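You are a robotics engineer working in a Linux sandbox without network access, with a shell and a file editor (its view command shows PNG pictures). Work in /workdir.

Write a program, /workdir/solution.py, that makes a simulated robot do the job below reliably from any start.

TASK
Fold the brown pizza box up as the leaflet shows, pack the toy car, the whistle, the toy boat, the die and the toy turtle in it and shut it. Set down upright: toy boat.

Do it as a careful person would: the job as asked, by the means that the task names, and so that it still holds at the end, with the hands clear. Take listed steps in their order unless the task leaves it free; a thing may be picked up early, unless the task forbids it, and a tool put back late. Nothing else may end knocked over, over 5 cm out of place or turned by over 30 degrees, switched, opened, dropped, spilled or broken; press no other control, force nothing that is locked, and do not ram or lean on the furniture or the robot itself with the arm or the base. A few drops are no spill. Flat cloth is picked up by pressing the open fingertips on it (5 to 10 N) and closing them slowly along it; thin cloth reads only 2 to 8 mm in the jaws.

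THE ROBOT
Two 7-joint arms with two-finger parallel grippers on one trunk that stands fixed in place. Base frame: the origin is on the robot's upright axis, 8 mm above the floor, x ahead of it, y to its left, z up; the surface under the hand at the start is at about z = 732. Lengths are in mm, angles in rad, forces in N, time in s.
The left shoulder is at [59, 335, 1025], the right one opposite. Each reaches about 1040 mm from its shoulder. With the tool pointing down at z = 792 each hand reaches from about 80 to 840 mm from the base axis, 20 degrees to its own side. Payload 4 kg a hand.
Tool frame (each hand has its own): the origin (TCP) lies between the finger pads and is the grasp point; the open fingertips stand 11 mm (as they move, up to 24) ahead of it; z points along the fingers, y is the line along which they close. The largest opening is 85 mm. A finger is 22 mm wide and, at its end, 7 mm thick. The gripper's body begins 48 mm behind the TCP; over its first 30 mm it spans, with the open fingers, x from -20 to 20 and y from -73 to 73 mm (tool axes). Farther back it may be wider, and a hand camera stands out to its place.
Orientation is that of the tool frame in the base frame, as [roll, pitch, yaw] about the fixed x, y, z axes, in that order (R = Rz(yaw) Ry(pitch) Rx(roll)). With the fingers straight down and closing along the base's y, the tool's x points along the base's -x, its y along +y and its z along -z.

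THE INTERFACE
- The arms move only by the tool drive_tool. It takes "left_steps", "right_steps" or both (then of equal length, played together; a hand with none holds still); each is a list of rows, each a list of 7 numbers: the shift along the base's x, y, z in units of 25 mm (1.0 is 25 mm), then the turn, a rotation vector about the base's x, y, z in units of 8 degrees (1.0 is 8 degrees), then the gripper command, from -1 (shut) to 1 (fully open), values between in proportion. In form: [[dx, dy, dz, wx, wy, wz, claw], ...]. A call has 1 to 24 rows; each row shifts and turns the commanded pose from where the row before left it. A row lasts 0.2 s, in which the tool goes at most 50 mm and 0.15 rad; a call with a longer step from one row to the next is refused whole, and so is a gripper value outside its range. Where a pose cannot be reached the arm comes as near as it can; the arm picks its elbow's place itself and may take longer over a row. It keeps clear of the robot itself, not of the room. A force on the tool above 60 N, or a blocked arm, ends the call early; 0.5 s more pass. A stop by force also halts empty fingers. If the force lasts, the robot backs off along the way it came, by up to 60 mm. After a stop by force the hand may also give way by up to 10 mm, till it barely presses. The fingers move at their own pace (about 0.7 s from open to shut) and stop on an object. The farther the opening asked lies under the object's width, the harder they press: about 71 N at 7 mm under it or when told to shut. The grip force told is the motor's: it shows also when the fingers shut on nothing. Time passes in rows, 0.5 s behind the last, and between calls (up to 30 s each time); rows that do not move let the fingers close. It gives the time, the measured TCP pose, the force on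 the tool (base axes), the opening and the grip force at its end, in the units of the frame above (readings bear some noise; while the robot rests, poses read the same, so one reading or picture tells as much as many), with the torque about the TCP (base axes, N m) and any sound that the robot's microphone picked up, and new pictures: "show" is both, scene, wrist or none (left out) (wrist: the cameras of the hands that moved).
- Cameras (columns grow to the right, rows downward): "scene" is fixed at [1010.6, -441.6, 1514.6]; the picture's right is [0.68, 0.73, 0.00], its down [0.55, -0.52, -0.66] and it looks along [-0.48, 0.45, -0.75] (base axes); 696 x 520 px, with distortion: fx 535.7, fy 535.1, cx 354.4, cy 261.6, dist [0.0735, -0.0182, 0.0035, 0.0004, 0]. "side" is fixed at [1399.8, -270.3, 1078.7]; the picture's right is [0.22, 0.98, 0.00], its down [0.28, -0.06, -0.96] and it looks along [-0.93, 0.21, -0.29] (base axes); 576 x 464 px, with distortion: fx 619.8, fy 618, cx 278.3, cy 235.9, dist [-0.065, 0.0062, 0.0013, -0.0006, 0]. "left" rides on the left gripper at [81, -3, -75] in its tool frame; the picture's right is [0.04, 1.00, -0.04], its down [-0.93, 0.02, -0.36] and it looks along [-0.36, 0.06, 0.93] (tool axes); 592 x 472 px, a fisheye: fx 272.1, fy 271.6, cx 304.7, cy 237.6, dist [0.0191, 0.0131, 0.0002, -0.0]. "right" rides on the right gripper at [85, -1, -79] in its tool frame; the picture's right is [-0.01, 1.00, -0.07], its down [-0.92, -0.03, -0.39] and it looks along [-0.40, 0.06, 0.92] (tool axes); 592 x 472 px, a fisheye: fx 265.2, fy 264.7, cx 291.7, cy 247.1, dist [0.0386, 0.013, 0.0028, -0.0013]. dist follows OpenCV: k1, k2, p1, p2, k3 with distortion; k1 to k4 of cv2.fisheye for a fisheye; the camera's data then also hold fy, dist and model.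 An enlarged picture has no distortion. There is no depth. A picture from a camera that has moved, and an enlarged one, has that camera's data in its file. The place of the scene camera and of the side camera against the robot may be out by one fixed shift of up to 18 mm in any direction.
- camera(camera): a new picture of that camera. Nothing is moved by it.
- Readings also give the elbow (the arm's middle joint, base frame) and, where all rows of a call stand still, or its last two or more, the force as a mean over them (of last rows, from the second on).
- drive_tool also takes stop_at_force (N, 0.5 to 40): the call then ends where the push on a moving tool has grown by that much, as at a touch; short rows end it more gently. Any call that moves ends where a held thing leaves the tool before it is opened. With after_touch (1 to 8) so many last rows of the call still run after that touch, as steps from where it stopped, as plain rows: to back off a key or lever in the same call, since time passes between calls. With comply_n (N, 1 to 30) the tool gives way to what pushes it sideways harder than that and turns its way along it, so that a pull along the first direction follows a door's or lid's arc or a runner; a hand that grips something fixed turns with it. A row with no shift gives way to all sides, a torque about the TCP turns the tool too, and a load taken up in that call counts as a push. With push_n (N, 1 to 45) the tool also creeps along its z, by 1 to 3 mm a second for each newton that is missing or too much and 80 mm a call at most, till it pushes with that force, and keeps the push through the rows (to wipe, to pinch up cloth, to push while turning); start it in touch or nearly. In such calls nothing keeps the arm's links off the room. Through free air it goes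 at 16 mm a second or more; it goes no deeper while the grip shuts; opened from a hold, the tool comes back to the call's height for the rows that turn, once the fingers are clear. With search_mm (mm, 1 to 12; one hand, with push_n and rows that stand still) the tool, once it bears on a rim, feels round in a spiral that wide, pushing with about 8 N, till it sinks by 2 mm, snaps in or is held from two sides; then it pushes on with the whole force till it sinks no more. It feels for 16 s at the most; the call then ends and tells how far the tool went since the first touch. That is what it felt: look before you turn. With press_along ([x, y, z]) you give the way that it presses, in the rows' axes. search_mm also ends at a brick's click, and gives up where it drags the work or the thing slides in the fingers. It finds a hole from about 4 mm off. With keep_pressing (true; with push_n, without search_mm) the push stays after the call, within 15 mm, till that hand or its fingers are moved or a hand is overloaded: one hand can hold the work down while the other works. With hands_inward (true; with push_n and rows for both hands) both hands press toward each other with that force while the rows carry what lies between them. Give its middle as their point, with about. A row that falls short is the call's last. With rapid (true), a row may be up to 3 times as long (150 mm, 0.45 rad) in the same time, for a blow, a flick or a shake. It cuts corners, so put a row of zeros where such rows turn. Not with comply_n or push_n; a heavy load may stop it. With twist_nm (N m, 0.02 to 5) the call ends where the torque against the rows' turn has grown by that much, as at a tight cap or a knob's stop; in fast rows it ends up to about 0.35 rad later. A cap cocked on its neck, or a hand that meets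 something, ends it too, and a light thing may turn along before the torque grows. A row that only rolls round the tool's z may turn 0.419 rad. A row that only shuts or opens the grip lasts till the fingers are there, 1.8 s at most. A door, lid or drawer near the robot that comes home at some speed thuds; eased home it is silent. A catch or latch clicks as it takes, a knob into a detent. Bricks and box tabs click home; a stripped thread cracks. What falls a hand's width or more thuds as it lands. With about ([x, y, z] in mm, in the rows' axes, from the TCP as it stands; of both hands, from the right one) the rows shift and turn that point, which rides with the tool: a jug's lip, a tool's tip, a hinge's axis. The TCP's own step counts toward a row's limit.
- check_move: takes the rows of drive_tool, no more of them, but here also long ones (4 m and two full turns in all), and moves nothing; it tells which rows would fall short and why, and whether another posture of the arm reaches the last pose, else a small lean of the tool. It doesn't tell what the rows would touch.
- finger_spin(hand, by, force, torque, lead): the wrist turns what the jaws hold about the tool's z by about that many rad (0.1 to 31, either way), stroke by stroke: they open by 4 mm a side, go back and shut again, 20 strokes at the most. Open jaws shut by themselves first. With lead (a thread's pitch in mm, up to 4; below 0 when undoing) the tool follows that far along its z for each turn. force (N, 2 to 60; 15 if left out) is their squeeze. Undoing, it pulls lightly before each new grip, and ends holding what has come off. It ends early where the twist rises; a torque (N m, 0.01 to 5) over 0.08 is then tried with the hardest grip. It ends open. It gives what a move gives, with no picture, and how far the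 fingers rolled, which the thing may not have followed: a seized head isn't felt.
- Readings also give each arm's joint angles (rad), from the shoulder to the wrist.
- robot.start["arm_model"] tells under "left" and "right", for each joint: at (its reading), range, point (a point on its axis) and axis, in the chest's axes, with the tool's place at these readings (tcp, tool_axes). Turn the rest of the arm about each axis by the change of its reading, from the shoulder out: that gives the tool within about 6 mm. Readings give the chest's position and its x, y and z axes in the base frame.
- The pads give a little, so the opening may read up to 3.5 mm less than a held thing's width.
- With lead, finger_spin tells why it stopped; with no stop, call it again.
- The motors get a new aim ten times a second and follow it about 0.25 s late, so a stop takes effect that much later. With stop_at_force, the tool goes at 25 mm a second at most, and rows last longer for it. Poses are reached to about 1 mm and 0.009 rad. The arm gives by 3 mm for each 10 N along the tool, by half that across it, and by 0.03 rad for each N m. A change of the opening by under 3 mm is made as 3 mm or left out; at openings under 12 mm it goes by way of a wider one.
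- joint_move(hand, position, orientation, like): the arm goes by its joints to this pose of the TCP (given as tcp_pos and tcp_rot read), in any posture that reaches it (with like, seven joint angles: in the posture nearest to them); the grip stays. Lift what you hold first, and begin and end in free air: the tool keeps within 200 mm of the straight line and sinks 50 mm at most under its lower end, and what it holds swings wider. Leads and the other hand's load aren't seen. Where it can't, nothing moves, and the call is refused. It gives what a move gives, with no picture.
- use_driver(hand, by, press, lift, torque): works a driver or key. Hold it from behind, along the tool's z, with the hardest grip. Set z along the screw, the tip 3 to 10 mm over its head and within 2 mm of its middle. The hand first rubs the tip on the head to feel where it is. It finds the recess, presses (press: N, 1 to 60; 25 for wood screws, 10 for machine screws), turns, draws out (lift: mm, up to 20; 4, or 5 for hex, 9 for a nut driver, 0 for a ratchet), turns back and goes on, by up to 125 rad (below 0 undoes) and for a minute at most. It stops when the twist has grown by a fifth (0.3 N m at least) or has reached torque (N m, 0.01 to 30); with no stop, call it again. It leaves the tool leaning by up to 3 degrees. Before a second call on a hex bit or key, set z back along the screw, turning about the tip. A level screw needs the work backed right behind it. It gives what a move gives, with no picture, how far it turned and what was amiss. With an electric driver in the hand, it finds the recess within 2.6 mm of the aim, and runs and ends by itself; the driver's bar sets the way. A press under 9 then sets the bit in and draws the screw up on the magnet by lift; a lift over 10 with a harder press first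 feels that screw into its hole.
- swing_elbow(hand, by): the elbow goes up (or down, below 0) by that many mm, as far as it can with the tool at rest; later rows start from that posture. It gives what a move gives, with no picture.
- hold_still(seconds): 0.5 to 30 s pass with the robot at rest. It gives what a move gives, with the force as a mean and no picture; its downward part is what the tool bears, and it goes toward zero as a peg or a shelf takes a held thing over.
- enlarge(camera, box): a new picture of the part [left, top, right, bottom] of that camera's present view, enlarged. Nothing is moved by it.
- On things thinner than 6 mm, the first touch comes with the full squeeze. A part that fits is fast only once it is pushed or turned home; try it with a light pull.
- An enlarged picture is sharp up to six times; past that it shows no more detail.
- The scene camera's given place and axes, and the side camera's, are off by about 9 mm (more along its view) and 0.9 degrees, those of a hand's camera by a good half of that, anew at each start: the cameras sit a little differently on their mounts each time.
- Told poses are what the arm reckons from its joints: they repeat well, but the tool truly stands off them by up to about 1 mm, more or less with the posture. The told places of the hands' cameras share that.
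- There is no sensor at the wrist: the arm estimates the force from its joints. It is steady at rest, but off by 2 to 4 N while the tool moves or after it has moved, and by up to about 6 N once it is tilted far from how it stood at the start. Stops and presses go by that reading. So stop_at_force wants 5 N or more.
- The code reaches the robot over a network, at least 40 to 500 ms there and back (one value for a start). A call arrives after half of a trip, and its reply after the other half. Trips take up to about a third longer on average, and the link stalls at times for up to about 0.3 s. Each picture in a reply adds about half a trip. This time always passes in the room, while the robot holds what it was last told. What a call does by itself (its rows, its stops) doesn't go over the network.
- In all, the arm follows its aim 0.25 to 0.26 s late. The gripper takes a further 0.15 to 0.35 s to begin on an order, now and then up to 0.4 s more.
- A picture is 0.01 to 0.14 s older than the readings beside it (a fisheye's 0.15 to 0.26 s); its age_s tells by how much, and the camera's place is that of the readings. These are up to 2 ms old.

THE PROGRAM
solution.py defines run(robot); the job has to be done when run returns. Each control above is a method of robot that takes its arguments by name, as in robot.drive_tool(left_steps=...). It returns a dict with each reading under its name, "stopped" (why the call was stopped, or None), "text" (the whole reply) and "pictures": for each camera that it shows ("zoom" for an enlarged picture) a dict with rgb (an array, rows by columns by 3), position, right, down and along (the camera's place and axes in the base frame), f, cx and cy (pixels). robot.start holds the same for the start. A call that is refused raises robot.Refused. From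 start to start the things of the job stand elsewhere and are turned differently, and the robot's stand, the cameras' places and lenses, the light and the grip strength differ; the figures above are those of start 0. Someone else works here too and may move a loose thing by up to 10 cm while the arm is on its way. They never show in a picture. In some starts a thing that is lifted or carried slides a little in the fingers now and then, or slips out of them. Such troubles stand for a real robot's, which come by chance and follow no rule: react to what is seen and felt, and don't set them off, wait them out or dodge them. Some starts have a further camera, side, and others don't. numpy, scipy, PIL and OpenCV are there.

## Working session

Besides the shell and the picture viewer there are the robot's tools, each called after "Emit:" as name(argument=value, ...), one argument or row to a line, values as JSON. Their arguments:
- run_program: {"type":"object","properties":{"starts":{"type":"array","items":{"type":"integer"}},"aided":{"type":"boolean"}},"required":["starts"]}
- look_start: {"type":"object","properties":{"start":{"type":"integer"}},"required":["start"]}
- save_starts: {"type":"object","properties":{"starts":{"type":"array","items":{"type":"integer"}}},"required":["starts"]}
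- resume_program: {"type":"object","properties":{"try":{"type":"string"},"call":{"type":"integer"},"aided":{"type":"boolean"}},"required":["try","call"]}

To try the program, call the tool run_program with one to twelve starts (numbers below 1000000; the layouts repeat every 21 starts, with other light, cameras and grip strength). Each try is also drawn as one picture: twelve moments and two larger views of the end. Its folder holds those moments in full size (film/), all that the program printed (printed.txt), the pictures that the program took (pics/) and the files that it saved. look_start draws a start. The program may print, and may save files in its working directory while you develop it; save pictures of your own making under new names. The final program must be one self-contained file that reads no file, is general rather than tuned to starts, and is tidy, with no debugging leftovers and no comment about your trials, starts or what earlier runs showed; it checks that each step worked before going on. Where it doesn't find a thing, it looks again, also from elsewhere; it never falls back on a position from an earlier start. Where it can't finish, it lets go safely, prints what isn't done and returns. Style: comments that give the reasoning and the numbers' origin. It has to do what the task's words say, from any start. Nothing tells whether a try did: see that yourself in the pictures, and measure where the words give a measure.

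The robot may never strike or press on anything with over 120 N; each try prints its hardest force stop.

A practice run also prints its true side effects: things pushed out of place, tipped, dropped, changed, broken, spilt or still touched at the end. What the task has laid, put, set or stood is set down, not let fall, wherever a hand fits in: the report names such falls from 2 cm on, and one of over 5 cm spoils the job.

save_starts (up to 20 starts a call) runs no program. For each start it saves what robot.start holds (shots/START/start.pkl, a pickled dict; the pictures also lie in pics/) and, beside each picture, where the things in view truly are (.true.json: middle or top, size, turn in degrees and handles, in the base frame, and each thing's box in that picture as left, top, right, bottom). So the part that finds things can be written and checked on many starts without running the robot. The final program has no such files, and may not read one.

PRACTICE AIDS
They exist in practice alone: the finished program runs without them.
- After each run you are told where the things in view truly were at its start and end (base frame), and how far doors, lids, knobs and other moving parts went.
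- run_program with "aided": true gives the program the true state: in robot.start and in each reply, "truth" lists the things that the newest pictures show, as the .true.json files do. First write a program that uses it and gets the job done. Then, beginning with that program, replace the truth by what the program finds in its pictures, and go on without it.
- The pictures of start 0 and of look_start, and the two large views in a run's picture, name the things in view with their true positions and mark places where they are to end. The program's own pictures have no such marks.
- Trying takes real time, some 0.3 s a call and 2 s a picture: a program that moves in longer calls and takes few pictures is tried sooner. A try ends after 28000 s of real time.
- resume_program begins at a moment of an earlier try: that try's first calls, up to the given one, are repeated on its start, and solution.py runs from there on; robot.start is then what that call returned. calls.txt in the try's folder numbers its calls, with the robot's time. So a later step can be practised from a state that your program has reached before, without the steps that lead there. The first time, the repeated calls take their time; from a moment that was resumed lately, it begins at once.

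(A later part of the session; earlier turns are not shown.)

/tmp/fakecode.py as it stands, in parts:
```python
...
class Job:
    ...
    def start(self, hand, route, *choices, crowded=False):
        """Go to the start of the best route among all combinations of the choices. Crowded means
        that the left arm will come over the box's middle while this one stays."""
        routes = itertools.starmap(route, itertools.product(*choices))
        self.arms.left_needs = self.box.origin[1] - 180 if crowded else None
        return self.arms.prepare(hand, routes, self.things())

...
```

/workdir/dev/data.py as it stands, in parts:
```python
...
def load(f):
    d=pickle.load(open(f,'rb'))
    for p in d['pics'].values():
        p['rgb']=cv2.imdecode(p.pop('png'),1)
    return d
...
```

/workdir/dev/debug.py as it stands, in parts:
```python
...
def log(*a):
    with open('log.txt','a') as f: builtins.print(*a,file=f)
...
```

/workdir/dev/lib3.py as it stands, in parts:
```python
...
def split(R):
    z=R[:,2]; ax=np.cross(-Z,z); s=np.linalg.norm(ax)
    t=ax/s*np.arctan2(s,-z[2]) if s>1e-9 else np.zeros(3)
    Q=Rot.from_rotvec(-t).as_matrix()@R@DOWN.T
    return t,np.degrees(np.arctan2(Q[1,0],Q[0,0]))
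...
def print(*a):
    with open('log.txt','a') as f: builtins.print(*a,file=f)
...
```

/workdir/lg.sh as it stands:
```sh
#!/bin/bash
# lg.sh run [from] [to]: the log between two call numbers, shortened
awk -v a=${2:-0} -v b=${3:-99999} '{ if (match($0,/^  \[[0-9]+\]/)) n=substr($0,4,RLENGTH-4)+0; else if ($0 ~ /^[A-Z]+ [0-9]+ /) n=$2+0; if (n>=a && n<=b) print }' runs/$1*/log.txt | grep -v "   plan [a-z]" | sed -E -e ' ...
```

Emit:
run_program(
  starts=[2010,2011,2013,2014,2015,2000],
)

```text
start 2010: the program ran to its end; ended at 1089 s after 592 calls; force stops 0; side effects: none; picture: runs/058_start2010/film.png
truly, at the start (base frame, mm): brown pizza box middle [493.0, -131.0, 734.0], turned -94.0 degrees; toy car middle [826.0, 65.0, 744.0], turned 2.0 degrees; brown pizza box inside top [495.0, -132.0, 735.0], turned -94.0 degrees; whistle middle [664.0, 77.0, 741.0], turned -170.0 degrees; toy boat middle [327.0, 68.0, 747.0], turned 131.0 degrees; die middle [749.0, -5.0, 744.0], turned 121.0 degrees; toy turtle middle [869.0, -64.0, 743.0], turned 143.0 degrees; box leaflet middle [678.0, 214.0, 865.0], turned -4.0 degrees; brown pizza box right side middle [486.0, -233.0, 734.0], turned to 0.0 degrees (shut 90.0, open 0.0); brown pizza box right front ear middle [382.0, -226.0, 734.0], turned to -0.0 degrees (shut 90.0, open 0.0); brown pizza box right back ear middle [587.0, -240.0, 734.0], turned to 0.0 degrees (shut 90.0, open 0.0); brown pizza box front wall middle [391.0, -124.0, 734.0], turned to -0.0 degrees (shut 90.0, open 0.0); brown pizza box wall top middle [367.0, -123.0, 734.0], turned to 0.0 degrees (shut 90.0, open 0.0); brown pizza box back wall middle [595.0, -139.0, 734.0], turned to -0.0 degrees (shut 90.0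, open 0.0); brown pizza box inner wall middle [344.0, -121.0, 734.0], turned to 0.0 degrees (shut 90.0, open 0.0); brown pizza box right lid wing middle [688.0, -238.0, 734.0], turned to 0.0 degrees (shut 90.0, open 0.0)
truly, at the end (base frame, mm): brown pizza box middle [585.0, -143.0, 734.0], turned 90.0 degrees; toy car middle [545.0, -101.0, 747.0], turned -1.0 degrees; brown pizza box inside top [583.0, -143.0, 735.0], turned 90.0 degrees; whistle middle [619.0, -104.0, 744.0], turned -5.0 degrees; toy boat middle [544.0, -184.0, 750.0], turned 180.0 degrees; die middle [579.0, -142.0, 747.0], turned 179.0 degrees; toy turtle middle [617.0, -191.0, 746.0], turned 92.0 degrees; brown pizza box left back ear middle [506.0, -201.0, 754.0], turned to 89.3 degrees (shut 90.0, open 0.0); brown pizza box left side middle [584.0, -225.0, 754.0], turned to 89.9 degrees (shut 90.0, open 0.0); brown pizza box left lid wing middle [580.0, -220.0, 757.0], turned to 91.6 degrees (shut 90.0, open 0.0); box leaflet middle [678.0, 214.0, 865.0], turned -4.0 degrees; folded orange t-shirt middle [493.0, 458.0, 763.0], turned 89.0 degrees; folded orange t-shirt middle [482.0, 454.0, 742.0], turned 87.0 degrees; brown pizza box back wall middle [502.0, -143.0, 754.0], turned to 87.1 degrees (shut 90.0, open 0.0); brown pizza box lid middle [578.0, -143.0, 772.0], turned to 94.8 degrees (shut 90.0, open 0.0); brown pizza box left front ear middle [663.0, -200.0, 754.0], turned to 89.5 degrees (shut 90.0, open 0.0)
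truly, parts that move: brown pizza box right side turns from 90 (shut) to 0 (open) degrees: 0 at the start, 0 to 144.7 on the way, 88.8 at the end; brown pizza box right front ear turns from 90 (shut) to 0 (open) degrees: -0 at the start, -24.4 to 153.7 on the way, 89.5 at the end; brown pizza box right back ear turns from 90 (shut) to 0 (open) degrees: 0 at the start, -24.4 to 157.9 on the way, 89.4 at the end; brown pizza box front wall turns from 90 (shut) to 0 (open) degrees: -0 at the start, -0 to 90.7 on the way, 89.3 at the end; brown pizza box wall top turns from 90 (shut) to 0 (open) degrees: 0 at the start, 0 to 92.4 on the way, 81.3 at the end; brown pizza box back wall turns from 90 (shut) to 0 (open) degrees: -0 at the start, -0 to 90.6 on the way, 87.1 at the end; brown pizza box inner wall turns from 90 (shut) to 0 (open) degrees: 0 at the start, 0 to 107.8 on the way, 97.6 at the end; brown pizza box right lid wing turns from 90 (shut) to 0 (open) degrees: 0 at the start, -0.3 to 154.4 on the way, 91.5 at the end

start 2011: the program ran to its end; ended at 1013 s after 565 calls; force stops 0; side effects: none; picture: runs/058_start2011/film.png
truly, at the start (base frame, mm): brown pizza box middle [579.0, 31.0, 750.0], turned -82.0 degrees; toy car middle [397.0, 208.0, 761.0], turned 41.0 degrees; brown pizza box inside top [581.0, 31.0, 752.0], turned -82.0 degrees; whistle middle [307.0, 90.0, 759.0], turned -20.0 degrees; toy boat middle [809.0, 264.0, 762.0], turned -13.0 degrees; die middle [737.0, 220.0, 762.0], turned -6.0 degrees; toy turtle middle [535.0, 212.0, 758.0], turned 105.0 degrees; box leaflet middle [545.0, 378.0, 882.0], turned 3.0 degrees; brown pizza box inner wall middle [431.0, 10.0, 750.0], turned to 0.0 degrees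 (shut 90.0, open 0.0); brown pizza box wall top middle [454.0, 13.0, 750.0], turned to 0.0 degrees (shut 90.0, open 0.0); brown pizza box front wall middle [478.0, 17.0, 750.0], turned to -0.0 degrees (shut 90.0, open 0.0); brown pizza box right front ear middle [490.0, -85.0, 750.0], turned to -0.0 degrees (shut 90.0, open 0.0); brown pizza box left front ear middle [462.0, 117.0, 750.0], turned to -0.0 degrees (shut 90.0, open 0.0); brown pizza box right side middle [593.0, -71.0, 750.0], turned to 0.0 degrees (shut 90.0, open 0.0); folded orange t-shirt middle [373.0, 600.0, 780.0], turned 96.0 degrees; brown pizza box left side middle [565.0, 132.0, 750.0], turned to 0.0 degrees (shut 90.0, open 0.0)
truly, at the end (base frame, mm): brown pizza box middle [582.0, 17.0, 750.0], turned 91.0 degrees; toy car middle [542.0, 53.0, 764.0], turned 0.0 degrees; brown pizza box inside top [580.0, 17.0, 752.0], turned 91.0 degrees; whistle middle [610.0, 55.0, 762.0], turned 2.0 degrees; toy boat middle [539.0, -26.0, 765.0], turned 1.0 degrees; die middle [577.0, 15.0, 765.0], turned -89.0 degrees; toy turtle middle [612.0, -21.0, 761.0], turned 177.0 degrees; box leaflet middle [545.0, 378.0, 882.0], turned 3.0 degrees; brown pizza box left back ear middle [504.0, -43.0, 771.0], turned to 89.3 degrees (shut 90.0, open 0.0); brown pizza box left lid wing middle [578.0, -61.0, 774.0], turned to 87.3 degrees (shut 90.0, open 0.0); brown pizza box left side middle [583.0, -65.0, 771.0], turned to 89.6 degrees (shut 90.0, open 0.0); folded orange t-shirt middle [373.0, 600.0, 780.0], turned 96.0 degrees; folded orange t-shirt middle [363.0, 595.0, 759.0], turned 93.0 degrees; brown pizza box back wall middle [499.0, 16.0, 771.0], turned to 87.0 degrees (shut 90.0, open 0.0);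 brown pizza box lid middle [575.0, 17.0, 789.0], turned to 94.7 degrees (shut 90.0, open 0.0); brown pizza box left front ear middle [661.0, -38.0, 771.0], turned to 89.5 degrees (shut 90.0, open 0.0)
truly, parts that move: brown pizza box inner wall turns from 90 (shut) to 0 (open) degrees: 0 at the start, 0 to 108.4 on the way, 96 at the end; brown pizza box wall top turns from 90 (shut) to 0 (open) degrees: 0 at the start, 0 to 91 on the way, 82.9 at the end; brown pizza box front wall turns from 90 (shut) to 0 (open) degrees: -0 at the start, -0 to 90.7 on the way, 89.3 at the end; brown pizza box right front ear turns from 90 (shut) to 0 (open) degrees: -0 at the start, -24 to 152.6 on the way, 89.5 at the end; brown pizza box left front ear turns from 90 (shut) to 0 (open) degrees: -0 at the start, -9.7 to 151.3 on the way, 89.5 at the end; brown pizza box right side turns from 90 (shut) to 0 (open) degrees: 0 at the start, 0 to 144.5 on the way, 88.7 at the end; brown pizza box left side turns from 90 (shut) to 0 (open) degrees: 0 at the start, 0 to 138.9 on the way, 89.6 at the end; brown pizza box right back ear turns from 90 (shut) to 0 (open) degrees: 0 at the start, -24 to 158.1 on the way, 89.5 at the end

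start 2013: the program ran to its end; ended at 244 s after 109 calls; force stops 0; side effects: none; picture: runs/058_start2013/film.png
truly, at the start (base frame, mm): brown pizza box middle [523.0, 6.0, 734.0], turned -93.0 degrees; toy car middle [821.0, 164.0, 743.0], turned -3.0 degrees; brown pizza box inside top [525.0, 6.0, 735.0], turned -93.0 degrees; whistle middle [348.0, 135.0, 741.0], turned 8.0 degrees; toy boat middle [302.0, -48.0, 746.0], turned 120.0 degrees; die middle [601.0, 184.0, 743.0], turned 164.0 degrees; toy turtle middle [459.0, 157.0, 742.0], turned -30.0 degrees; brown pizza box right side middle [517.0, -96.0, 734.0], turned to 0.0 degrees (shut 90.0, open 0.0); box leaflet middle [532.0, 315.0, 865.0], turned 5.0 degrees; brown pizza box right back ear middle [619.0, -102.0, 734.0], turned to 0.0 degrees (shut 90.0, open 0.0); brown pizza box right front ear middle [414.0, -89.0, 734.0], turned to -0.0 degrees (shut 90.0, open 0.0); brown pizza box back wall middle [626.0, 0.0, 734.0], turned to -0.0 degrees (shut 90.0, open 0.0); brown pizza box front wall middle [421.0, 12.0, 734.0], turned to -0.0 degrees (shut 90.0, open 0.0); brown pizza box right lid wing middle [719.0, -99.0, 734.0], turned to 0.0 degrees (shut 90.0, open 0.0); brown pizza box wall top middle [398.0, 14.0, 734.0], turned to 0.0 degrees (shut 90.0, open 0.0); brown pizza box inner wall middle [374.0, 15.0, 734.0], turned to 0.0 degrees (shut 90.0, open 0.0)
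truly, at the end (base frame, mm): brown pizza box middle [525.0, 7.0, 734.0], turned -94.0 degrees; toy car middle [821.0, 164.0, 743.0], turned -3.0 degrees; brown pizza box inside top [526.0, 7.0, 735.0], turned -94.0 degrees; whistle middle [348.0, 135.0, 741.0], turned 8.0 degrees; toy boat middle [302.0, -48.0, 746.0], turned 120.0 degrees; die middle [601.0, 184.0, 743.0], turned 164.0 degrees; toy turtle middle [459.0, 157.0, 742.0], turned -30.0 degrees; box leaflet middle [532.0, 315.0, 865.0], turned 5.0 degrees; folded orange t-shirt middle [370.0, 540.0, 763.0], turned 97.0 degrees; brown pizza box right front ear middle [415.0, -88.0, 734.0], turned to 0.0 degrees (shut 90.0, open 0.0); brown pizza box right side middle [518.0, -95.0, 734.0], turned to 0.0 degrees (shut 90.0, open 0.0); folded orange t-shirt middle [361.0, 535.0, 742.0], turned 94.0 degrees; brown pizza box right back ear middle [620.0, -101.0, 734.0], turned to 0.0 degrees (shut 90.0, open 0.0); brown pizza box left front ear middle [427.0, 115.0, 734.0], turned to 0.0 degrees (shut 90.0, open 0.0); brown pizza box front wall middle [423.0, 13.0, 734.0], turned to 0.0 degrees (shut 90.0, open 0.0); brown pizza box wall top middle [399.0, 15.0, 734.0], turned to -0.0 degrees (shut 90.0, open 0.0)
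truly, parts that move: brown pizza box right side turns from 90 (shut) to 0 (open) degrees: 0 at the start, 0 to 0 on the way, 0 at the end; brown pizza box right back ear turns from 90 (shut) to 0 (open) degrees: 0 at the start, 0 to 0 on the way, 0 at the end; brown pizza box right front ear turns from 90 (shut) to 0 (open) degrees: -0 at the start, -0 to -0 on the way, 0 at the end; brown pizza box back wall turns from 90 (shut) to 0 (open) degrees: -0 at the start, -0 to -0 on the way, -0 at the end; brown pizza box front wall turns from 90 (shut) to 0 (open) degrees: -0 at the start, -0 to -0 on the way, 0 at the end; brown pizza box right lid wing turns from 90 (shut) to 0 (open) degrees: 0 at the start, 0 to 0 on the way, 0 at the end; brown pizza box wall top turns from 90 (shut) to 0 (open) degrees: 0 at the start, 0 to 0 on the way, -0 at the end; brown pizza box inner wall turns from 90 (shut) to 0 (open) degrees: 0 at the start, 0 to 0 on the way, -0 at the end
Stopped, as the left hand has no clear way. Not done: finding the box and the toys; folding the sides up; folding the ears in; locking the front wall; folding back wall, flap and wings; packing the toy car; packing the whistle; packing the toy boat; packing the die; packing the toy turtle; checking what is packed; shutting the lid

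start 2014: the program ran to its end; ended at 1048 s after 563 calls; force stops 0; side effects: none; picture: runs/058_start2014/film.png
truly, at the start (base frame, mm): brown pizza box middle [574.0, -157.0, 737.0], turned -107.0 degrees; toy car middle [316.0, -126.0, 747.0], turned -36.0 degrees; brown pizza box inside top [576.0, -157.0, 738.0], turned -107.0 degrees; whistle middle [500.0, 39.0, 744.0], turned -100.0 degrees; toy boat middle [820.0, 5.0, 750.0], turned 75.0 degrees; die middle [717.0, 36.0, 747.0], turned -127.0 degrees; toy turtle middle [625.0, 6.0, 745.0], turned 122.0 degrees; box leaflet middle [579.0, 181.0, 868.0], turned -4.0 degrees; brown pizza box right front ear middle [445.0, -224.0, 737.0], turned to -0.0 degrees (shut 90.0, open 0.0); brown pizza box right side middle [544.0, -255.0, 737.0], turned to 0.0 degrees (shut 90.0, open 0.0); brown pizza box front wall middle [476.0, -127.0, 737.0], turned to -0.0 degrees (shut 90.0, open 0.0); brown pizza box wall top middle [453.0, -120.0, 737.0], turned to 0.0 degrees (shut 90.0, open 0.0); brown pizza box inner wall middle [431.0, -113.0, 737.0], turned to 0.0 degrees (shut 90.0, open 0.0); brown pizza box right back ear middle [641.0, -284.0, 737.0], turned to 0.0 degrees (shut 90.0, open 0.0); brown pizza box back wall middle [672.0, -187.0, 737.0], turned to -0.0 degrees (shut 90.0, open 0.0); brown pizza box left front ear middle [504.0, -29.0, 737.0], turned to -0.0 degrees (shut 90.0, open 0.0)
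truly, at the end (base frame, mm): brown pizza box middle [573.0, -172.0, 737.0], turned 90.0 degrees; toy car middle [530.0, -133.0, 750.0], turned 180.0 degrees; brown pizza box inside top [571.0, -172.0, 738.0], turned 90.0 degrees; whistle middle [600.0, -131.0, 747.0], turned -1.0 degrees; toy boat middle [601.0, -200.0, 753.0], turned 2.0 degrees; die middle [527.0, -168.0, 750.0], turned -91.0 degrees; toy turtle middle [527.0, -218.0, 748.0], turned -177.0 degrees; box leaflet middle [579.0, 181.0, 868.0], turned -4.0 degrees; brown pizza box left back ear middle [494.0, -230.0, 757.0], turned to 89.3 degrees (shut 90.0, open 0.0); brown pizza box left lid wing middle [568.0, -249.0, 760.0], turned to 89.5 degrees (shut 90.0, open 0.0); brown pizza box left side middle [573.0, -253.0, 757.0], turned to 89.7 degrees (shut 90.0, open 0.0); folded orange t-shirt middle [463.0, 424.0, 766.0], turned 89.0 degrees; folded orange t-shirt middle [452.0, 420.0, 745.0], turned 87.0 degrees; brown pizza box back wall middle [490.0, -171.0, 757.0], turned to 87.2 degrees (shut 90.0, open 0.0); brown pizza box lid middle [566.0, -172.0, 776.0], turned to 94.3 degrees (shut 90.0, open 0.0); brown pizza box left front ear middle [651.0, -228.0, 757.0], turned to 89.5 degrees (shut 90.0, open 0.0)
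truly, parts that move: brown pizza box right front ear turns from 90 (shut) to 0 (open) degrees: -0 at the start, -27.9 to 152.3 on the way, 89.5 at the end; brown pizza box right side turns from 90 (shut) to 0 (open) degrees: 0 at the start, 0 to 146.3 on the way, 88.8 at the end; brown pizza box front wall turns from 90 (shut) to 0 (open) degrees: -0 at the start, -0 to 90.7 on the way, 89.3 at the end; brown pizza box wall top turns from 90 (shut) to 0 (open) degrees: 0 at the start, 0 to 92.1 on the way, 81.9 at the end; brown pizza box inner wall turns from 90 (shut) to 0 (open) degrees: 0 at the start, 0 to 110.2 on the way, 97 at the end; brown pizza box right back ear turns from 90 (shut) to 0 (open) degrees: 0 at the start, -27.9 to 158.6 on the way, 90.4 at the end; brown pizza box back wall turns from 90 (shut) to 0 (open) degrees: -0 at the start, -0.1 to 90.4 on the way, 87.2 at the end; brown pizza box left front ear turns from 90 (shut) to 0 (open) degrees: -0 at the start, -20.8 to 150.3 on the way, 89.5 at the end

start 2015: the program ran to its end; ended at 1056 s after 623 calls; force stops 0; side effects: none; picture: runs/058_start2015/film.png
truly, at the start (base frame, mm): brown pizza box middle [644.0, -97.0, 733.0], turned 112.0 degrees; toy car middle [439.0, 25.0, 742.0], turned 47.0 degrees; brown pizza box inside top [642.0, -98.0, 734.0], turned 112.0 degrees; whistle middle [336.0, -20.0, 740.0], turned -28.0 degrees; toy boat middle [567.0, 58.0, 744.0], turned -3.0 degrees; die middle [711.0, 93.0, 744.0], turned 120.0 degrees; toy turtle middle [874.0, 83.0, 741.0], turned 54.0 degrees; brown pizza box lid middle [459.0, -171.0, 733.0], turned to 0.0 degrees (shut 90.0, open 0.0); brown pizza box back wall middle [549.0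, -135.0, 733.0], turned to -0.0 degrees (shut 90.0, open 0.0); brown pizza box left lid wing middle [491.0, -258.0, 733.0], turned to 0.0 degrees (shut 90.0, open 0.0); brown pizza box left back ear middle [588.0, -229.0, 733.0], turned to 0.0 degrees (shut 90.0, open 0.0); box leaflet middle [588.0, 221.0, 864.0], turned 4.0 degrees; brown pizza box right lid wing middle [422.0, -87.0, 733.0], turned to 0.0 degrees (shut 90.0, open 0.0); brown pizza box lid flap middle [373.0, -206.0, 733.0], turned to 0.0 degrees (shut 90.0, open 0.0); brown pizza box right back ear middle [512.0, -40.0, 733.0], turned to 0.0 degrees (shut 90.0, open 0.0); brown pizza box left side middle [682.0, -192.0, 733.0], turned to 0.0 degrees (shut 90.0, open 0.0)
truly, at the end (base frame, mm): brown pizza box middle [586.0, -121.0, 733.0], turned 90.0 degrees; toy car middle [544.0, -82.0, 745.0], turned -4.0 degrees; brown pizza box inside top [584.0, -121.0, 734.0], turned 90.0 degrees; whistle middle [610.0, -84.0, 743.0], turned 0.0 degrees; toy boat middle [543.0, -164.0, 747.0], turned -178.0 degrees; die middle [579.0, -122.0, 747.0], turned 91.0 degrees; toy turtle middle [627.0, -149.0, 744.0], turned 67.0 degrees; box leaflet middle [588.0, 221.0, 864.0], turned 4.0 degrees; folded orange t-shirt middle [419.0, 443.0, 762.0], turned 96.0 degrees; brown pizza box left back ear middle [508.0, -180.0, 753.0], turned to 89.7 degrees (shut 90.0, open 0.0); brown pizza box left side middle [586.0, -203.0, 753.0], turned to 89.5 degrees (shut 90.0, open 0.0); brown pizza box left lid wing middle [581.0, -198.0, 755.0], turned to 91.8 degrees (shut 90.0, open 0.0); folded orange t-shirt middle [410.0, 438.0, 741.0], turned 93.0 degrees; brown pizza box back wall middle [504.0, -121.0,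 753.0], turned to 87.1 degrees (shut 90.0, open 0.0); brown pizza box lid middle [579.0, -121.0, 771.0], turned to 94.9 degrees (shut 90.0, open 0.0); brown pizza box left front ear middle [665.0, -177.0, 753.0], turned to 89.5 degrees (shut 90.0, open 0.0)
truly, parts that move: brown pizza box lid turns from 90 (shut) to 0 (open) degrees: 0 at the start, -0.8 to 94.9 on the way, 94.9 at the end; brown pizza box back wall turns from 90 (shut) to 0 (open) degrees: -0 at the start, -0.2 to 90.3 on the way, 87.1 at the end; brown pizza box left lid wing turns from 90 (shut) to 0 (open) degrees: 0 at the start, 0 to 157.6 on the way, 91.8 at the end; brown pizza box left back ear turns from 90 (shut) to 0 (open) degrees: 0 at the start, -23.2 to 158.1 on the way, 89.7 at the end; brown pizza box right lid wing turns from 90 (shut) to 0 (open) degrees: 0 at the start, 0 to 160.4 on the way, 94.1 at the end; brown pizza box lid flap turns from 90 (shut) to 0 (open) degrees: 0 at the start, -2.5 to 124 on the way, 84.7 at the end; brown pizza box right back ear turns from 90 (shut) to 0 (open) degrees: 0 at the start, -10.5 to 155.1 on the way, 89.4 at the end; brown pizza box left side turns from 90 (shut) to 0 (open) degrees: 0 at the start, 0 to 144.2 on the way, 89.5 at the end

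start 2000: the program ran to its end; ended at 835 s after 525 calls; force stops 0; side effects: none; picture: runs/058_start2000/film.png
truly, at the start (base frame, mm): brown pizza box middle [468.0, -203.0, 732.0], turned -84.0 degrees; toy car middle [454.0, -9.0, 741.0], turned 2.0 degrees; brown pizza box inside top [469.0, -203.0, 734.0], turned -84.0 degrees; whistle middle [342.0, -9.0, 740.0], turned -40.0 degrees; toy boat middle [597.0, -15.0, 745.0], turned 54.0 degrees; die middle [840.0, -137.0, 743.0], turned 82.0 degrees; toy turtle middle [740.0, -20.0, 740.0], turned 75.0 degrees; box leaflet middle [628.0, 134.0, 864.0], turned -1.0 degrees; brown pizza box right back ear middle [579.0, -294.0, 732.0], turned to 0.0 degrees (shut 90.0, open 0.0); brown pizza box right side middle [478.0, -304.0, 732.0], turned to 0.0 degrees (shut 90.0, open 0.0); brown pizza box right lid wing middle [678.0, -274.0, 732.0], turned to 0.0 degrees (shut 90.0, open 0.0); brown pizza box back wall middle [569.0, -192.0, 732.0], turned to -0.0 degrees (shut 90.0, open 0.0); brown pizza box right front ear middle [375.0, -315.0, 732.0], turned to -0.0 degrees (shut 90.0, open 0.0); brown pizza box lid middle [666.0, -182.0, 732.0], turned to 0.0 degrees (shut 90.0, open 0.0); brown pizza box front wall middle [366.0, -214.0, 732.0], turned to -0.0 degrees (shut 90.0, open 0.0); folded orange t-shirt middle [494.0, 376.0, 762.0], turned 90.0 degrees
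truly, at the end (base frame, mm): brown pizza box middle [567.0, -212.0, 732.0], turned 90.0 degrees; toy car middle [521.0, -173.0, 744.0], turned 4.0 degrees; brown pizza box inside top [565.0, -212.0, 734.0], turned 90.0 degrees; whistle middle [593.0, -172.0, 743.0], turned -1.0 degrees; toy boat middle [525.0, -253.0, 748.0], turned 179.0 degrees; die middle [560.0, -212.0, 746.0], turned 0.0 degrees; toy turtle middle [606.0, -252.0, 743.0], turned 93.0 degrees; box leaflet middle [628.0, 134.0, 864.0], turned -1.0 degrees; brown pizza box left back ear middle [489.0, -270.0, 753.0], turned to 89.3 degrees (shut 90.0, open 0.0); brown pizza box left side middle [567.0, -294.0, 753.0], turned to 90.0 degrees (shut 90.0, open 0.0); brown pizza box left lid wing middle [562.0, -288.0, 756.0], turned to 93.7 degrees (shut 90.0, open 0.0); folded orange t-shirt middle [494.0, 376.0, 762.0], turned 90.0 degrees; folded orange t-shirt middle [483.0, 372.0, 741.0], turned 87.0 degrees; brown pizza box back wall middle [484.0, -212.0, 753.0], turned to 87.0 degrees (shut 90.0, open 0.0); brown pizza box lid middle [560.0, -212.0, 771.0], turned to 94.5 degrees (shut 90.0, open 0.0); brown pizza box left front ear middle [646.0, -268.0, 753.0], turned to 89.5 degrees (shut 90.0, open 0.0)
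truly, parts that move: brown pizza box right back ear turns from 90 (shut) to 0 (open) degrees: 0 at the start, -34.8 to 156.9 on the way, 89.3 at the end; brown pizza box right side turns from 90 (shut) to 0 (open) degrees: 0 at the start, 0 to 148.1 on the way, 89.6 at the end; brown pizza box right lid wing turns from 90 (shut) to 0 (open) degrees: 0 at the start, 0 to 156.2 on the way, 91.9 at the end; brown pizza box back wall turns from 90 (shut) to 0 (open) degrees: -0 at the start, -0.3 to 90.3 on the way, 87 at the end; brown pizza box right front ear turns from 90 (shut) to 0 (open) degrees: -0 at the start, -34.8 to 152.7 on the way, 89.5 at the end; brown pizza box lid turns from 90 (shut) to 0 (open) degrees: 0 at the start, -0.9 to 94.5 on the way, 94.5 at the end; brown pizza box front wall turns from 90 (shut) to 0 (open) degrees: -0 at the start, -0 to 90.6 on the way, 89.3 at the end; brown pizza box wall top turns from 90 (shut) to 0 (open) degrees: 0 at the start, 0 to 90.4 on the way, 84.3 at the end
```

```bash
cd /workdir; python3 dev/summ.py 058 | cut -c1-200; W=200 ./lg.sh 058_start2013 0 50 | head -50
```

```text
== 058_start2000
TOYS 57  s0.85 MISSING ['whistle']
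 ! stopped in row 2 (right hand): the held thing left the tool; the commanded pose is now the measured one
TOYS 297  s0.00 MISSING ['toy car']
 ! stopped in row 4 (right hand): the held thing left the tool; the commanded pose is now the measured one
TOYS 521  s0.00 MISSING ['toy car', 'toy boat', 'die', 'toy turtle']
  least ag 51.0 toy 0.0 s+=88 s-=84 be-=90 fe-=84 be+=90 fe+=86 s+=88 s-=90 fr=90 fr=92 fl=54 w+=58 w+=92 w-=58 w-=92 li=92
== 058_start2010
TOYS 27  s0.82 MISSING ['toy car']
TOYS 55  s0.80 MISSING ['toy car', 'whistle', 'die']
LOOK 171 290s cpu3 [494.1 -130.8 732.1] -93.7 ag[40.] fr=90
 ! stopped in row 14 (left hand): the held thing left the tool; the commanded pose is now the measured one
 ! stopped in row 2 (left hand): the held thing left the tool; the commanded pose is now the measured one
TOYS 295  s0.00 MISSING ['toy car']
 plan FAILED hover<park left the left hand has no clear way
RETRY pack_toy ('whistle',) the left hand has no clear way pack_toy:1894 > take_toy:1876 > park:1141 > hover:1131
LOOK 361 683s cpu4 [581.6 -140.3 732.1] 89.0 ag[35.] ba=41 FAILED
RETRY pack_toy ('whistle',) the box is not to be seen pack_toy:1902 > approach:1123 > g:2163 > look:1037
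RETRY pack_toy ('die',) the right hand did not get hold of the die pack_toy:1894 > take_toy:1886 > pinch:1168
TOYS 588  s0.00 MISSING ['toy car', 'whistle', 'toy boat', 'die', 'toy turtle']
  least ag 35.0 toy 0.0 s+=84 s-=84 be-=92 fe-=84 be+=92 fe+=84 s+=86 s-=90 fr=90 fr=90 fl=64 w+=58 w+=90 w-=58 w-=94 li=92
== 058_start2011
TOYS 58  s0.11 MISSING ['toy car', 'toy turtle']
 ! stopped in row 4 (left hand): the held thing left the tool; the commanded pose is now the measured one
RETRY pack_toy ('toy boat',) the left hand was stopped: stopped in row 4 (left hand): the held thing left the tool; the commanded pose is now the measured one pack_toy:1894 > take_toy:1889 >
LOOK 535 910s cpu4 [575.3 18.3 748.7] 90.6 ag[40. 39.] ba=46
TOYS 561  s0.00 MISSING ['toy car', 'whistle', 'toy boat', 'die', 'toy turtle']
  least ag 40.0 toy 0.0 s+=86 s-=84 be-=88 fe-=86 be+=90 fe+=86 s+=86 s-=88 fr=90 fr=92 fl=58 w+=56 w+=94 w-=58 w-=90 li=94
== 058_start2013
 plan FAILED hover<survey left the left hand has no clear way
RETRY survey () the left hand has no clear way survey:1239 > hover:1131
 plan FAILED hover<survey left the left hand has no clear way
RETRY survey () the left hand has no clear way survey:1239 > hover:1131
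 plan FAILED hover<survey left the left hand has no clear way
RETRY survey () the left hand has no clear way survey:1239 > hover:1131
 plan FAILED hover<survey left the left hand has no clear way
RETRY survey () the left hand has no clear way survey:1239 > hover:1131
 plan FAILED hover<survey left the left hand has no clear way
RETRY survey () the left hand has no clear way survey:1239 > hover:1131
  least ag 0 toy 0.87 
== 058_start2014
TOYS 55  s0.88 MISSING ['toy boat', 'die']
TOYS 559  s0.00 MISSING ['toy car', 'whistle', 'toy boat', 'die', 'toy turtle']
  least ag 46.0 toy 0.0 s+=86 s-=84 be-=86 fe-=86 be+=90 fe+=86 s+=86 s-=90 fr=90 fr=92 fl=66 w+=50 w+=90 w-=58 w-=92 li=90
== 058_start2015
TOYS 55  s0.85 MISSING ['toy boat']
RETRY fold_flap ('left',) the left hand did not get hold of the flap fold_flap:1719 > pinch:1168
RETRY fold_flap ('left',) the left hand did not get hold of the flap fold_flap:1719 > pinch:1168
RETRY fold_flap ('left',) the left hand did not get hold of the flap fold_flap:1719 > pinch:1168
 ! stopped in row 11 (left hand): the held thing left the tool; the commanded pose is now the measured one
LOOK 301 512s cpu5 [589.4 -124.8 730.9] 87.0 ag[41.] ba=21 fl=62
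 ! stopped in row 10 (right hand): the held thing left the tool; the commanded pose is now the measured one
TOYS 619  s0.00 MISSING ['toy car', 'whistle', 'toy boat', 'die', 'toy turtle']
  least ag 41.0 toy 0.0 s-=84 s+=82 be+=86 fe+=84 be-=88 fe-=86 s-=84 s+=90 fr=92 fr=92 fl=26 fl=24 fl=26 fl=62 w+=58 w+=94 w-=58 w-=92 li=90
FIRST 4 0s cpu2 [537.6 5.1 731.6] -93.9 ag0 
 [5] survey<find_work l [-294.6 -108.4 329.3] err [0.1 0.1 0. ] F [-0. 0.1 -0.1] g 85.1 
 [6] survey<find_work r [148.8 -3.6 320.1] err [0.1 -0.2 0.2] F [-0.6 0.9 -1.2] g 85.1 
 [8] hover<park l [-348.6 -163.3 319.3] err [1.3 -1.7 -0.7] F [1.2 -2.2 -1.8] g 0.0 
VIEW 10 18s cpu0 [537.5 5.7 731.2] -93.9 ag0 
 [11] hover<survey r [55.6 59.4 189.9] err [0.6 -0.6 -0.1] F [-0.8 -0.6 -0.2] g 0.0 
VIEW 13 24s cpu0 [517.4 -1.8 724.7] -93.6 ag0 
 [14] hover<survey r [-55.5 -22.2 189.6] err [-0.5 -2.2 -0.4] F [0.9 0.8 -0.1] g 0.0 
VIEW 16 32s cpu0 [526.7 14.3 723.7] -93.6 ag0 
CAL 16 32s cpu7 [522.4 6.2 724.6] -93.7 ag87.0 car[818. 165.] 0 stle[348. 135.] 8 boat[305. -48.] 108 die[602. 186.] 156 rtle[458. 158.] 328 s0.87 
 [18] hover<survey r [-1.1 0.4 26.1] err [-1.1 0.4 0.1] F [-0.7 0.1 0. ] g 0.0 
 ! stopped in row 6 (right hand): the force on the tool changed by as much as was asked; the commanded pose now lies on the row's line, as far along as the tool got
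 [19] survey<find_work r [0.1 0. 10.6] err [0. 0. 0.] F [0.1 0.5 1.9] g 0.0 
 [20] draw_back<survey r [0.2 0.3 80.8] err [0.1 0. 0.2] F [-1.5 -0.1 -1.2] g 0.0 
 [21] hover<stand_aside r [165.1 -40.6 129.8] err [0.1 -0.6 -0.2] F [-1.7 1.5 -0.6] g 0.0 
 plan FAILED hover<survey left the left hand has no clear way
 why 4 work /1 travel /9 arm j1=3@9 j4=12@7 /10
 why 2 work /1 travel /9 arm j1=-5@8 /10
RETRY survey () the left hand has no clear way survey:1239 > hover:1131
 [22] hover<park l [-351.1 -145.8 320.3] err [0.4 -0.7 0.3] F [0.8 -2.3 -2.7] g 0.0 
 [23] hover<park r [333.4 -50.8 250.1] err [-0.5 0.3 0.1] F [-1.4 -0.1 -0.9] g 0.0 
FIRST 27 55s cpu3 [537.7 5.8 731.7] -93.9 ag87.0 
 [28] survey<find_work l [-349.8 -161.9 320.1] err [0.4 -0.2 0.5] F [1.4 -1.4 -3.6] g 0.0 
 [29] survey<find_work r [334.1 -65.1 319.8] err [-0.6 0.1 -0.2] F [-0.8 1.2 0.3] g 0.0 
 [30] hover<park l [-349.8 -162.1 319.7] err [0.1 -0.4 -0.3] F [1.5 -1.4 -2.4] g 0.0 
VIEW 32 65s cpu0 [537.7 6.3 731.5] -93.9 ag87.0 
 [33] hover<survey r [55.5 59.5 191.2] err [0.5 -0.5 1.2] F [-1.2 -0.3 0.5] g 0.0 
VIEW 35 74s cpu0 [517.7 -1.5 724.9] -93.6 ag87.0 
 [36] hover<survey r [-55.7 -21.2 189.9] err [-0.7 -1.2 -0.1] F [-1.5 0.5 0.8] g 0.0 
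VIEW 38 82s cpu0 [527.1 14.2 724. ] -93.6 ag87.0 
CAL 38 82s cpu7 [522.8 6.3 724.8] -93.7 ag88.0 car[818. 164.] 0 stle[349. 135.] 8 boat[306. -48.] 108 die[603. 185.] 64 rtle[459. 158.] 328 s0.88 
 [39] hover<survey r [-0.3 -1. 26.2] err [-0.3 -1. 0.2] F [-0.5 -0.2 -0.3] g 0.0 
 ! stopped in row 6 (right hand): the force on the tool changed by as much as was asked; the commanded pose now lies on the row's line, as far along as the tool got
 [40] survey<find_work r [-0.4 -0.8 10.4] err [0. 0. 0.] F [0.2 -0.7 0.9] g 0.0 
 [41] draw_back<survey r [-1. -1.7 79.4] err [-0.5 -0.5 -1. ] F [-1.3 -0.9 0. ] g 0.0 
 [42] hover<stand_aside r [164.9 -40.7 129.7] err [-0.1 -0.7 -0.3] F [-0.4 0.2 -0.8] g 0.0 
 plan FAILED hover<survey left the left hand has no clear way
 why 4 work /1 travel /9 arm j1=2@8 j4=12@7 /10
 why 2 work /1 travel /9 arm j1=-5@8 /10
RETRY survey () the left hand has no clear way survey:1239 > hover:1131
 [43] hover<park l [-351.6 -145.6 320.3] err [-0.2 0.1 0.3] F [1.1 -1. -1. ] g 0.0 
 [44] hover<park r [333.4 -51.8 249.5] err [-0.6 -0.4 -0.5] F [-1.8 1.2 0.3] g 0.0 
FIRST 48 102s cpu2 [537.8 5.7 731.7] -93.9 ag88.0 
 [49] survey<find_work l [-350.8 -161.8 319.8] err [-0.4 0.3 0.1] F [1.2 -1.7 -3.2] g 0.0 
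 [50] survey<find_work r [334.5 -66. 320.3] err [-0.1 -0.8 -0.2] F [-0.8 0.9 -0.5] g 0.0 
```

```bash
cd /workdir && grep -c "calls cpu" /tmp/stress2.txt; python3 - <<'E'
import glob,re
for i in [a+b for a in (1000,1100,1200,1300,1400) for b in range(21)]:
    try: L=open(f'/tmp/fake{i}/log.txt').read().split('\n')
    except: continue
    R=[l for l in L if l.startswith('RETRY') and 'did not come out' not in l]
    if R or any('STOPPED' in l for l in L): print(i,'STOP' if any('STOPPED' in l for l in L) else 'ok',re.sub(' +',' ',[l for l in L if l.startswith('BOX')][0])[:32],R[:1])
E
```

```text
105
1012 STOP BOX [ 636.5 -161.5 742. ] 120.53 ["RETRY pack_toy ('die',) the right hand has no clear way pack_toy:1894 > take_toy:1879"]
1100 STOP BOX [ 568.9 -146.5 732. ] -87.15 ["RETRY pack_toy ('die',) the right hand has no clear way pack_toy:1894 > take_toy:1879"]
1101 ok BOX [503.7 -40.9 746. ] -123.598 ['RETRY roll_front () the right hand has no clear way roll_front:1538']
1200 STOP BOX [ 558.2 -115.8 732. ] -85.34 ["RETRY pack_toy ('toy boat',) the right hand has no clear way pack_toy:1894 > take_toy:1879"]
```

```bash
cd /workdir && python3 - <<'E'
import pickle,glob,numpy as np
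np.set_printoptions(precision=2,suppress=True,linewidth=200)
for n in (4,10,16,27):
    r=pickle.load(open(f'runs/058_start2013/look{n:03d}.pkl','rb'))['reading']; print(n,np.array(r['left_joint angles']),r['left_tcp_pos'],r['left_tcp_rot'],r['left_elbow'])
print(r.keys())
for i in (18,39,1005,1026,0,21,1008,1029):
    s=pickle.load(open(f'shots/{i}/start.pkl','rb')); print(i,np.array(s['left_joint angles']),s['left_tcp_pos'],np.array(s['right_joint angles']),s['right_tcp_pos'])
print(np.array(s['arm_model']['left']['range']).T)
L=np.array([pickle.load(open(f,'rb'))['left_joint angles'] for f in glob.glob('shots/*/start.pkl')]); print(L.min(0),L.max(0))
L=np.array([pickle.load(open(f,'rb'))['right_joint angles'] for f in glob.glob('shots/*/start.pkl')]); print(L.min(0),L.max(0))
E
grep -B8 -A6 "plan FAILED" runs/058_start2010/log.txt | sed 's/oF \[[^]]*\]//; s/  */ /g' | cut -c1-170; grep "hover<survey l" /tmp/fake18/log.txt | cut -c1-200
```

```text
4 [ 2.25 -0.75  1.37  1.59  0.74  1.7   2.3 ] [449.2, 306.4, 1071.4] [-3.141, 0.0, -3.14] [244.9, 542.0, 1338.2]
10 [ 2.2  -0.08  2.29  1.71  0.06  1.38 -1.49] [398.4, 363.7, 1075.0] [-3.14, 0.0, 1.569] [91.0, 345.0, 1444.0]
16 [ 2.2  -0.08  2.29  1.71  0.06  1.38 -1.49] [398.4, 363.7, 1075.0] [-3.14, 0.0, 1.569] [91.0, 345.0, 1444.0]
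27 [ 2.2  -0.09  2.29  1.72  0.07  1.36 -1.49] [399.8, 365.9, 1069.1] [-3.14, 0.0, 1.571] [93.1, 349.0, 1444.0]
dict_keys(['stopped', 'text', 'clock', 'left_tcp_pos', 'left_tcp_rot', 'left_contact_force', 'left_torque', 'left_opening', 'left_gripper_force', 'left_joint angles', 'left_elbow', 'right_tcp_pos', 'right_tcp_rot', 'right_contact_force', 'right_torque', 'right_opening', 'right_gripper_force', 'right_joint angles', 'right_elbow', "right joints allow a turn about the tool's z of", 'chest position', 'chest axes'])
18 [-0.68  0.57 -1.32  1.56  0.55  1.44  2.47] [466.7, 278.4, 1036.5] [-0.08  0.55 -0.75  1.31  0.37  1.42  2.49] [519.3, -158.6, 1030.2]
39 [-0.24  0.26 -0.66  1.87  0.18  1.07  2.65] [400.0, 226.2, 972.8] [ 0.22  0.42 -0.5   1.43  0.2   1.34  2.42] [451.0, -91.3, 1029.6]
1005 [ 0.41  0.41  0.71  1.41 -0.27  1.42 -2.85] [519.9, 350.6, 1048.4] [ 0.01  0.37 -0.67  1.49  0.24  1.36  2.44] [440.6, -132.1, 1042.9]
1026 [-0.45  0.43 -0.91  1.56  0.35  1.32  2.65] [476.5, 261.3, 1023.0] [-0.12  0.6  -0.81  1.41  0.44  1.31  2.44] [519.2, -162.7, 987.4]
0 [-0.11  0.35 -0.46  1.4   0.15  1.43  2.79] [489.3, 237.3, 1067.8] [-0.14  0.54 -0.78  1.38  0.38  1.37  2.5 ] [513.5, -177.5, 1016.7]
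21 [-0.51  0.68 -1.33  1.48  0.66  1.49  2.32] [491.8, 231.5, 1026.4] [-0.52  0.74 -1.14  1.38  0.67  1.44  2.54] [552.5, -296.0, 990.8]
1008 [-0.18  0.36 -0.56  1.43  0.19  1.41  2.76] [486.8, 240.7, 1061.1] [-0.3   0.55 -1.01  1.35  0.46  1.48  2.46] [505.3, -200.3, 1051.9]
1029 [-0.11  0.59 -0.78  1.41  0.41  1.31  2.45] [518.3, 162.1, 990.4] [-0.43  0.5  -1.07  1.39  0.44  1.5   2.53] [489.6, -236.2, 1067.0]
[[-3.05 -2.2  -3.05  0.03 -3.05 -2.04 -3.05]
 [ 3.05  2.2   3.05  2.53  3.05  2.04  3.05]]
[-0.8  -0.73 -1.51  1.16 -0.46  1.07 -2.87] [2.13 0.78 1.33 1.87 0.78 1.66 2.81]
[-0.77  0.3  -1.45  1.23 -0.65  1.24 -2.71] [0.69 0.78 1.22 1.66 0.7  1.59 2.58]
 [316] pack_toy<pack l [40.1 36.7 22.8] err [ 1.6 -0.2 0.1] F [ 0.6 -1.1 -0.2] g 29.6 
 [317] pack_toy<pack l [40. 36.6 10.8] err [ 1.5 -0.3 0.1] F [ 0.8 -0.8 -0.2] g 29.6 
 [318] pack_toy<pack l [39.7 36.5 10.9] err [ 1.2 -0.4 0.2] F [ 0.9 -1. -0.1] g 39.2 
 [319] pack_toy<pack l [39.4 36.2 73.2] err [ 0.9 -0.7 0.5] F [ 0.5 -1.3 -1.7] g 39.2 
LOOK 323 633s cpu1 [ 579.6 -137.7 732.1] 89.9 ag[58.] ba=102 
TOYS 327 637s cpu0 car[538. -99.] 0 s0.93 
 packed toy car [52.9 58.4]
TOYS 331 640s cpu0 stle[662. 75.] 188 s0.88 
 plan FAILED hover<park left the left hand has no clear way
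 why 7 work /1 travel ball2=-4@0 fing=0@0 /15 arm /16
 why 7 work /1 travel ball2=-4@0 fing=0@0 /15 arm /16
RETRY pack_toy ('whistle',) the left hand has no clear way pack_toy:1894 > take_toy:1876 > park:1141 > hover:1131
 [332] draw_back<clear_hands l [ 38.8 60.5 138.5] err [ 1.2 -0.2 0. ] F [-0.1 -2. -2. ] g 39.2 
 [333] hover<park r [-330.8 127.7 249.3] err [-0.6 -1.4 -0.7] F [ 0.3 0. -0.1] g 0.0 
 plan hover<park right score 20 rank 1 rows 1 swing 0 cpu 0.0
  [11] hover<survey l [-50. -50. 190.] err [0. 0. 0.] F [ 0.  0. 30.] oF [ 0.  0. 30.] g 0 [ 0.2  0.6 -0.6  1.5  0.3  1.2 -2.4]
   plan hover<survey left score 20 rank 1 rows 9 swing 0 cpu 0.0
```

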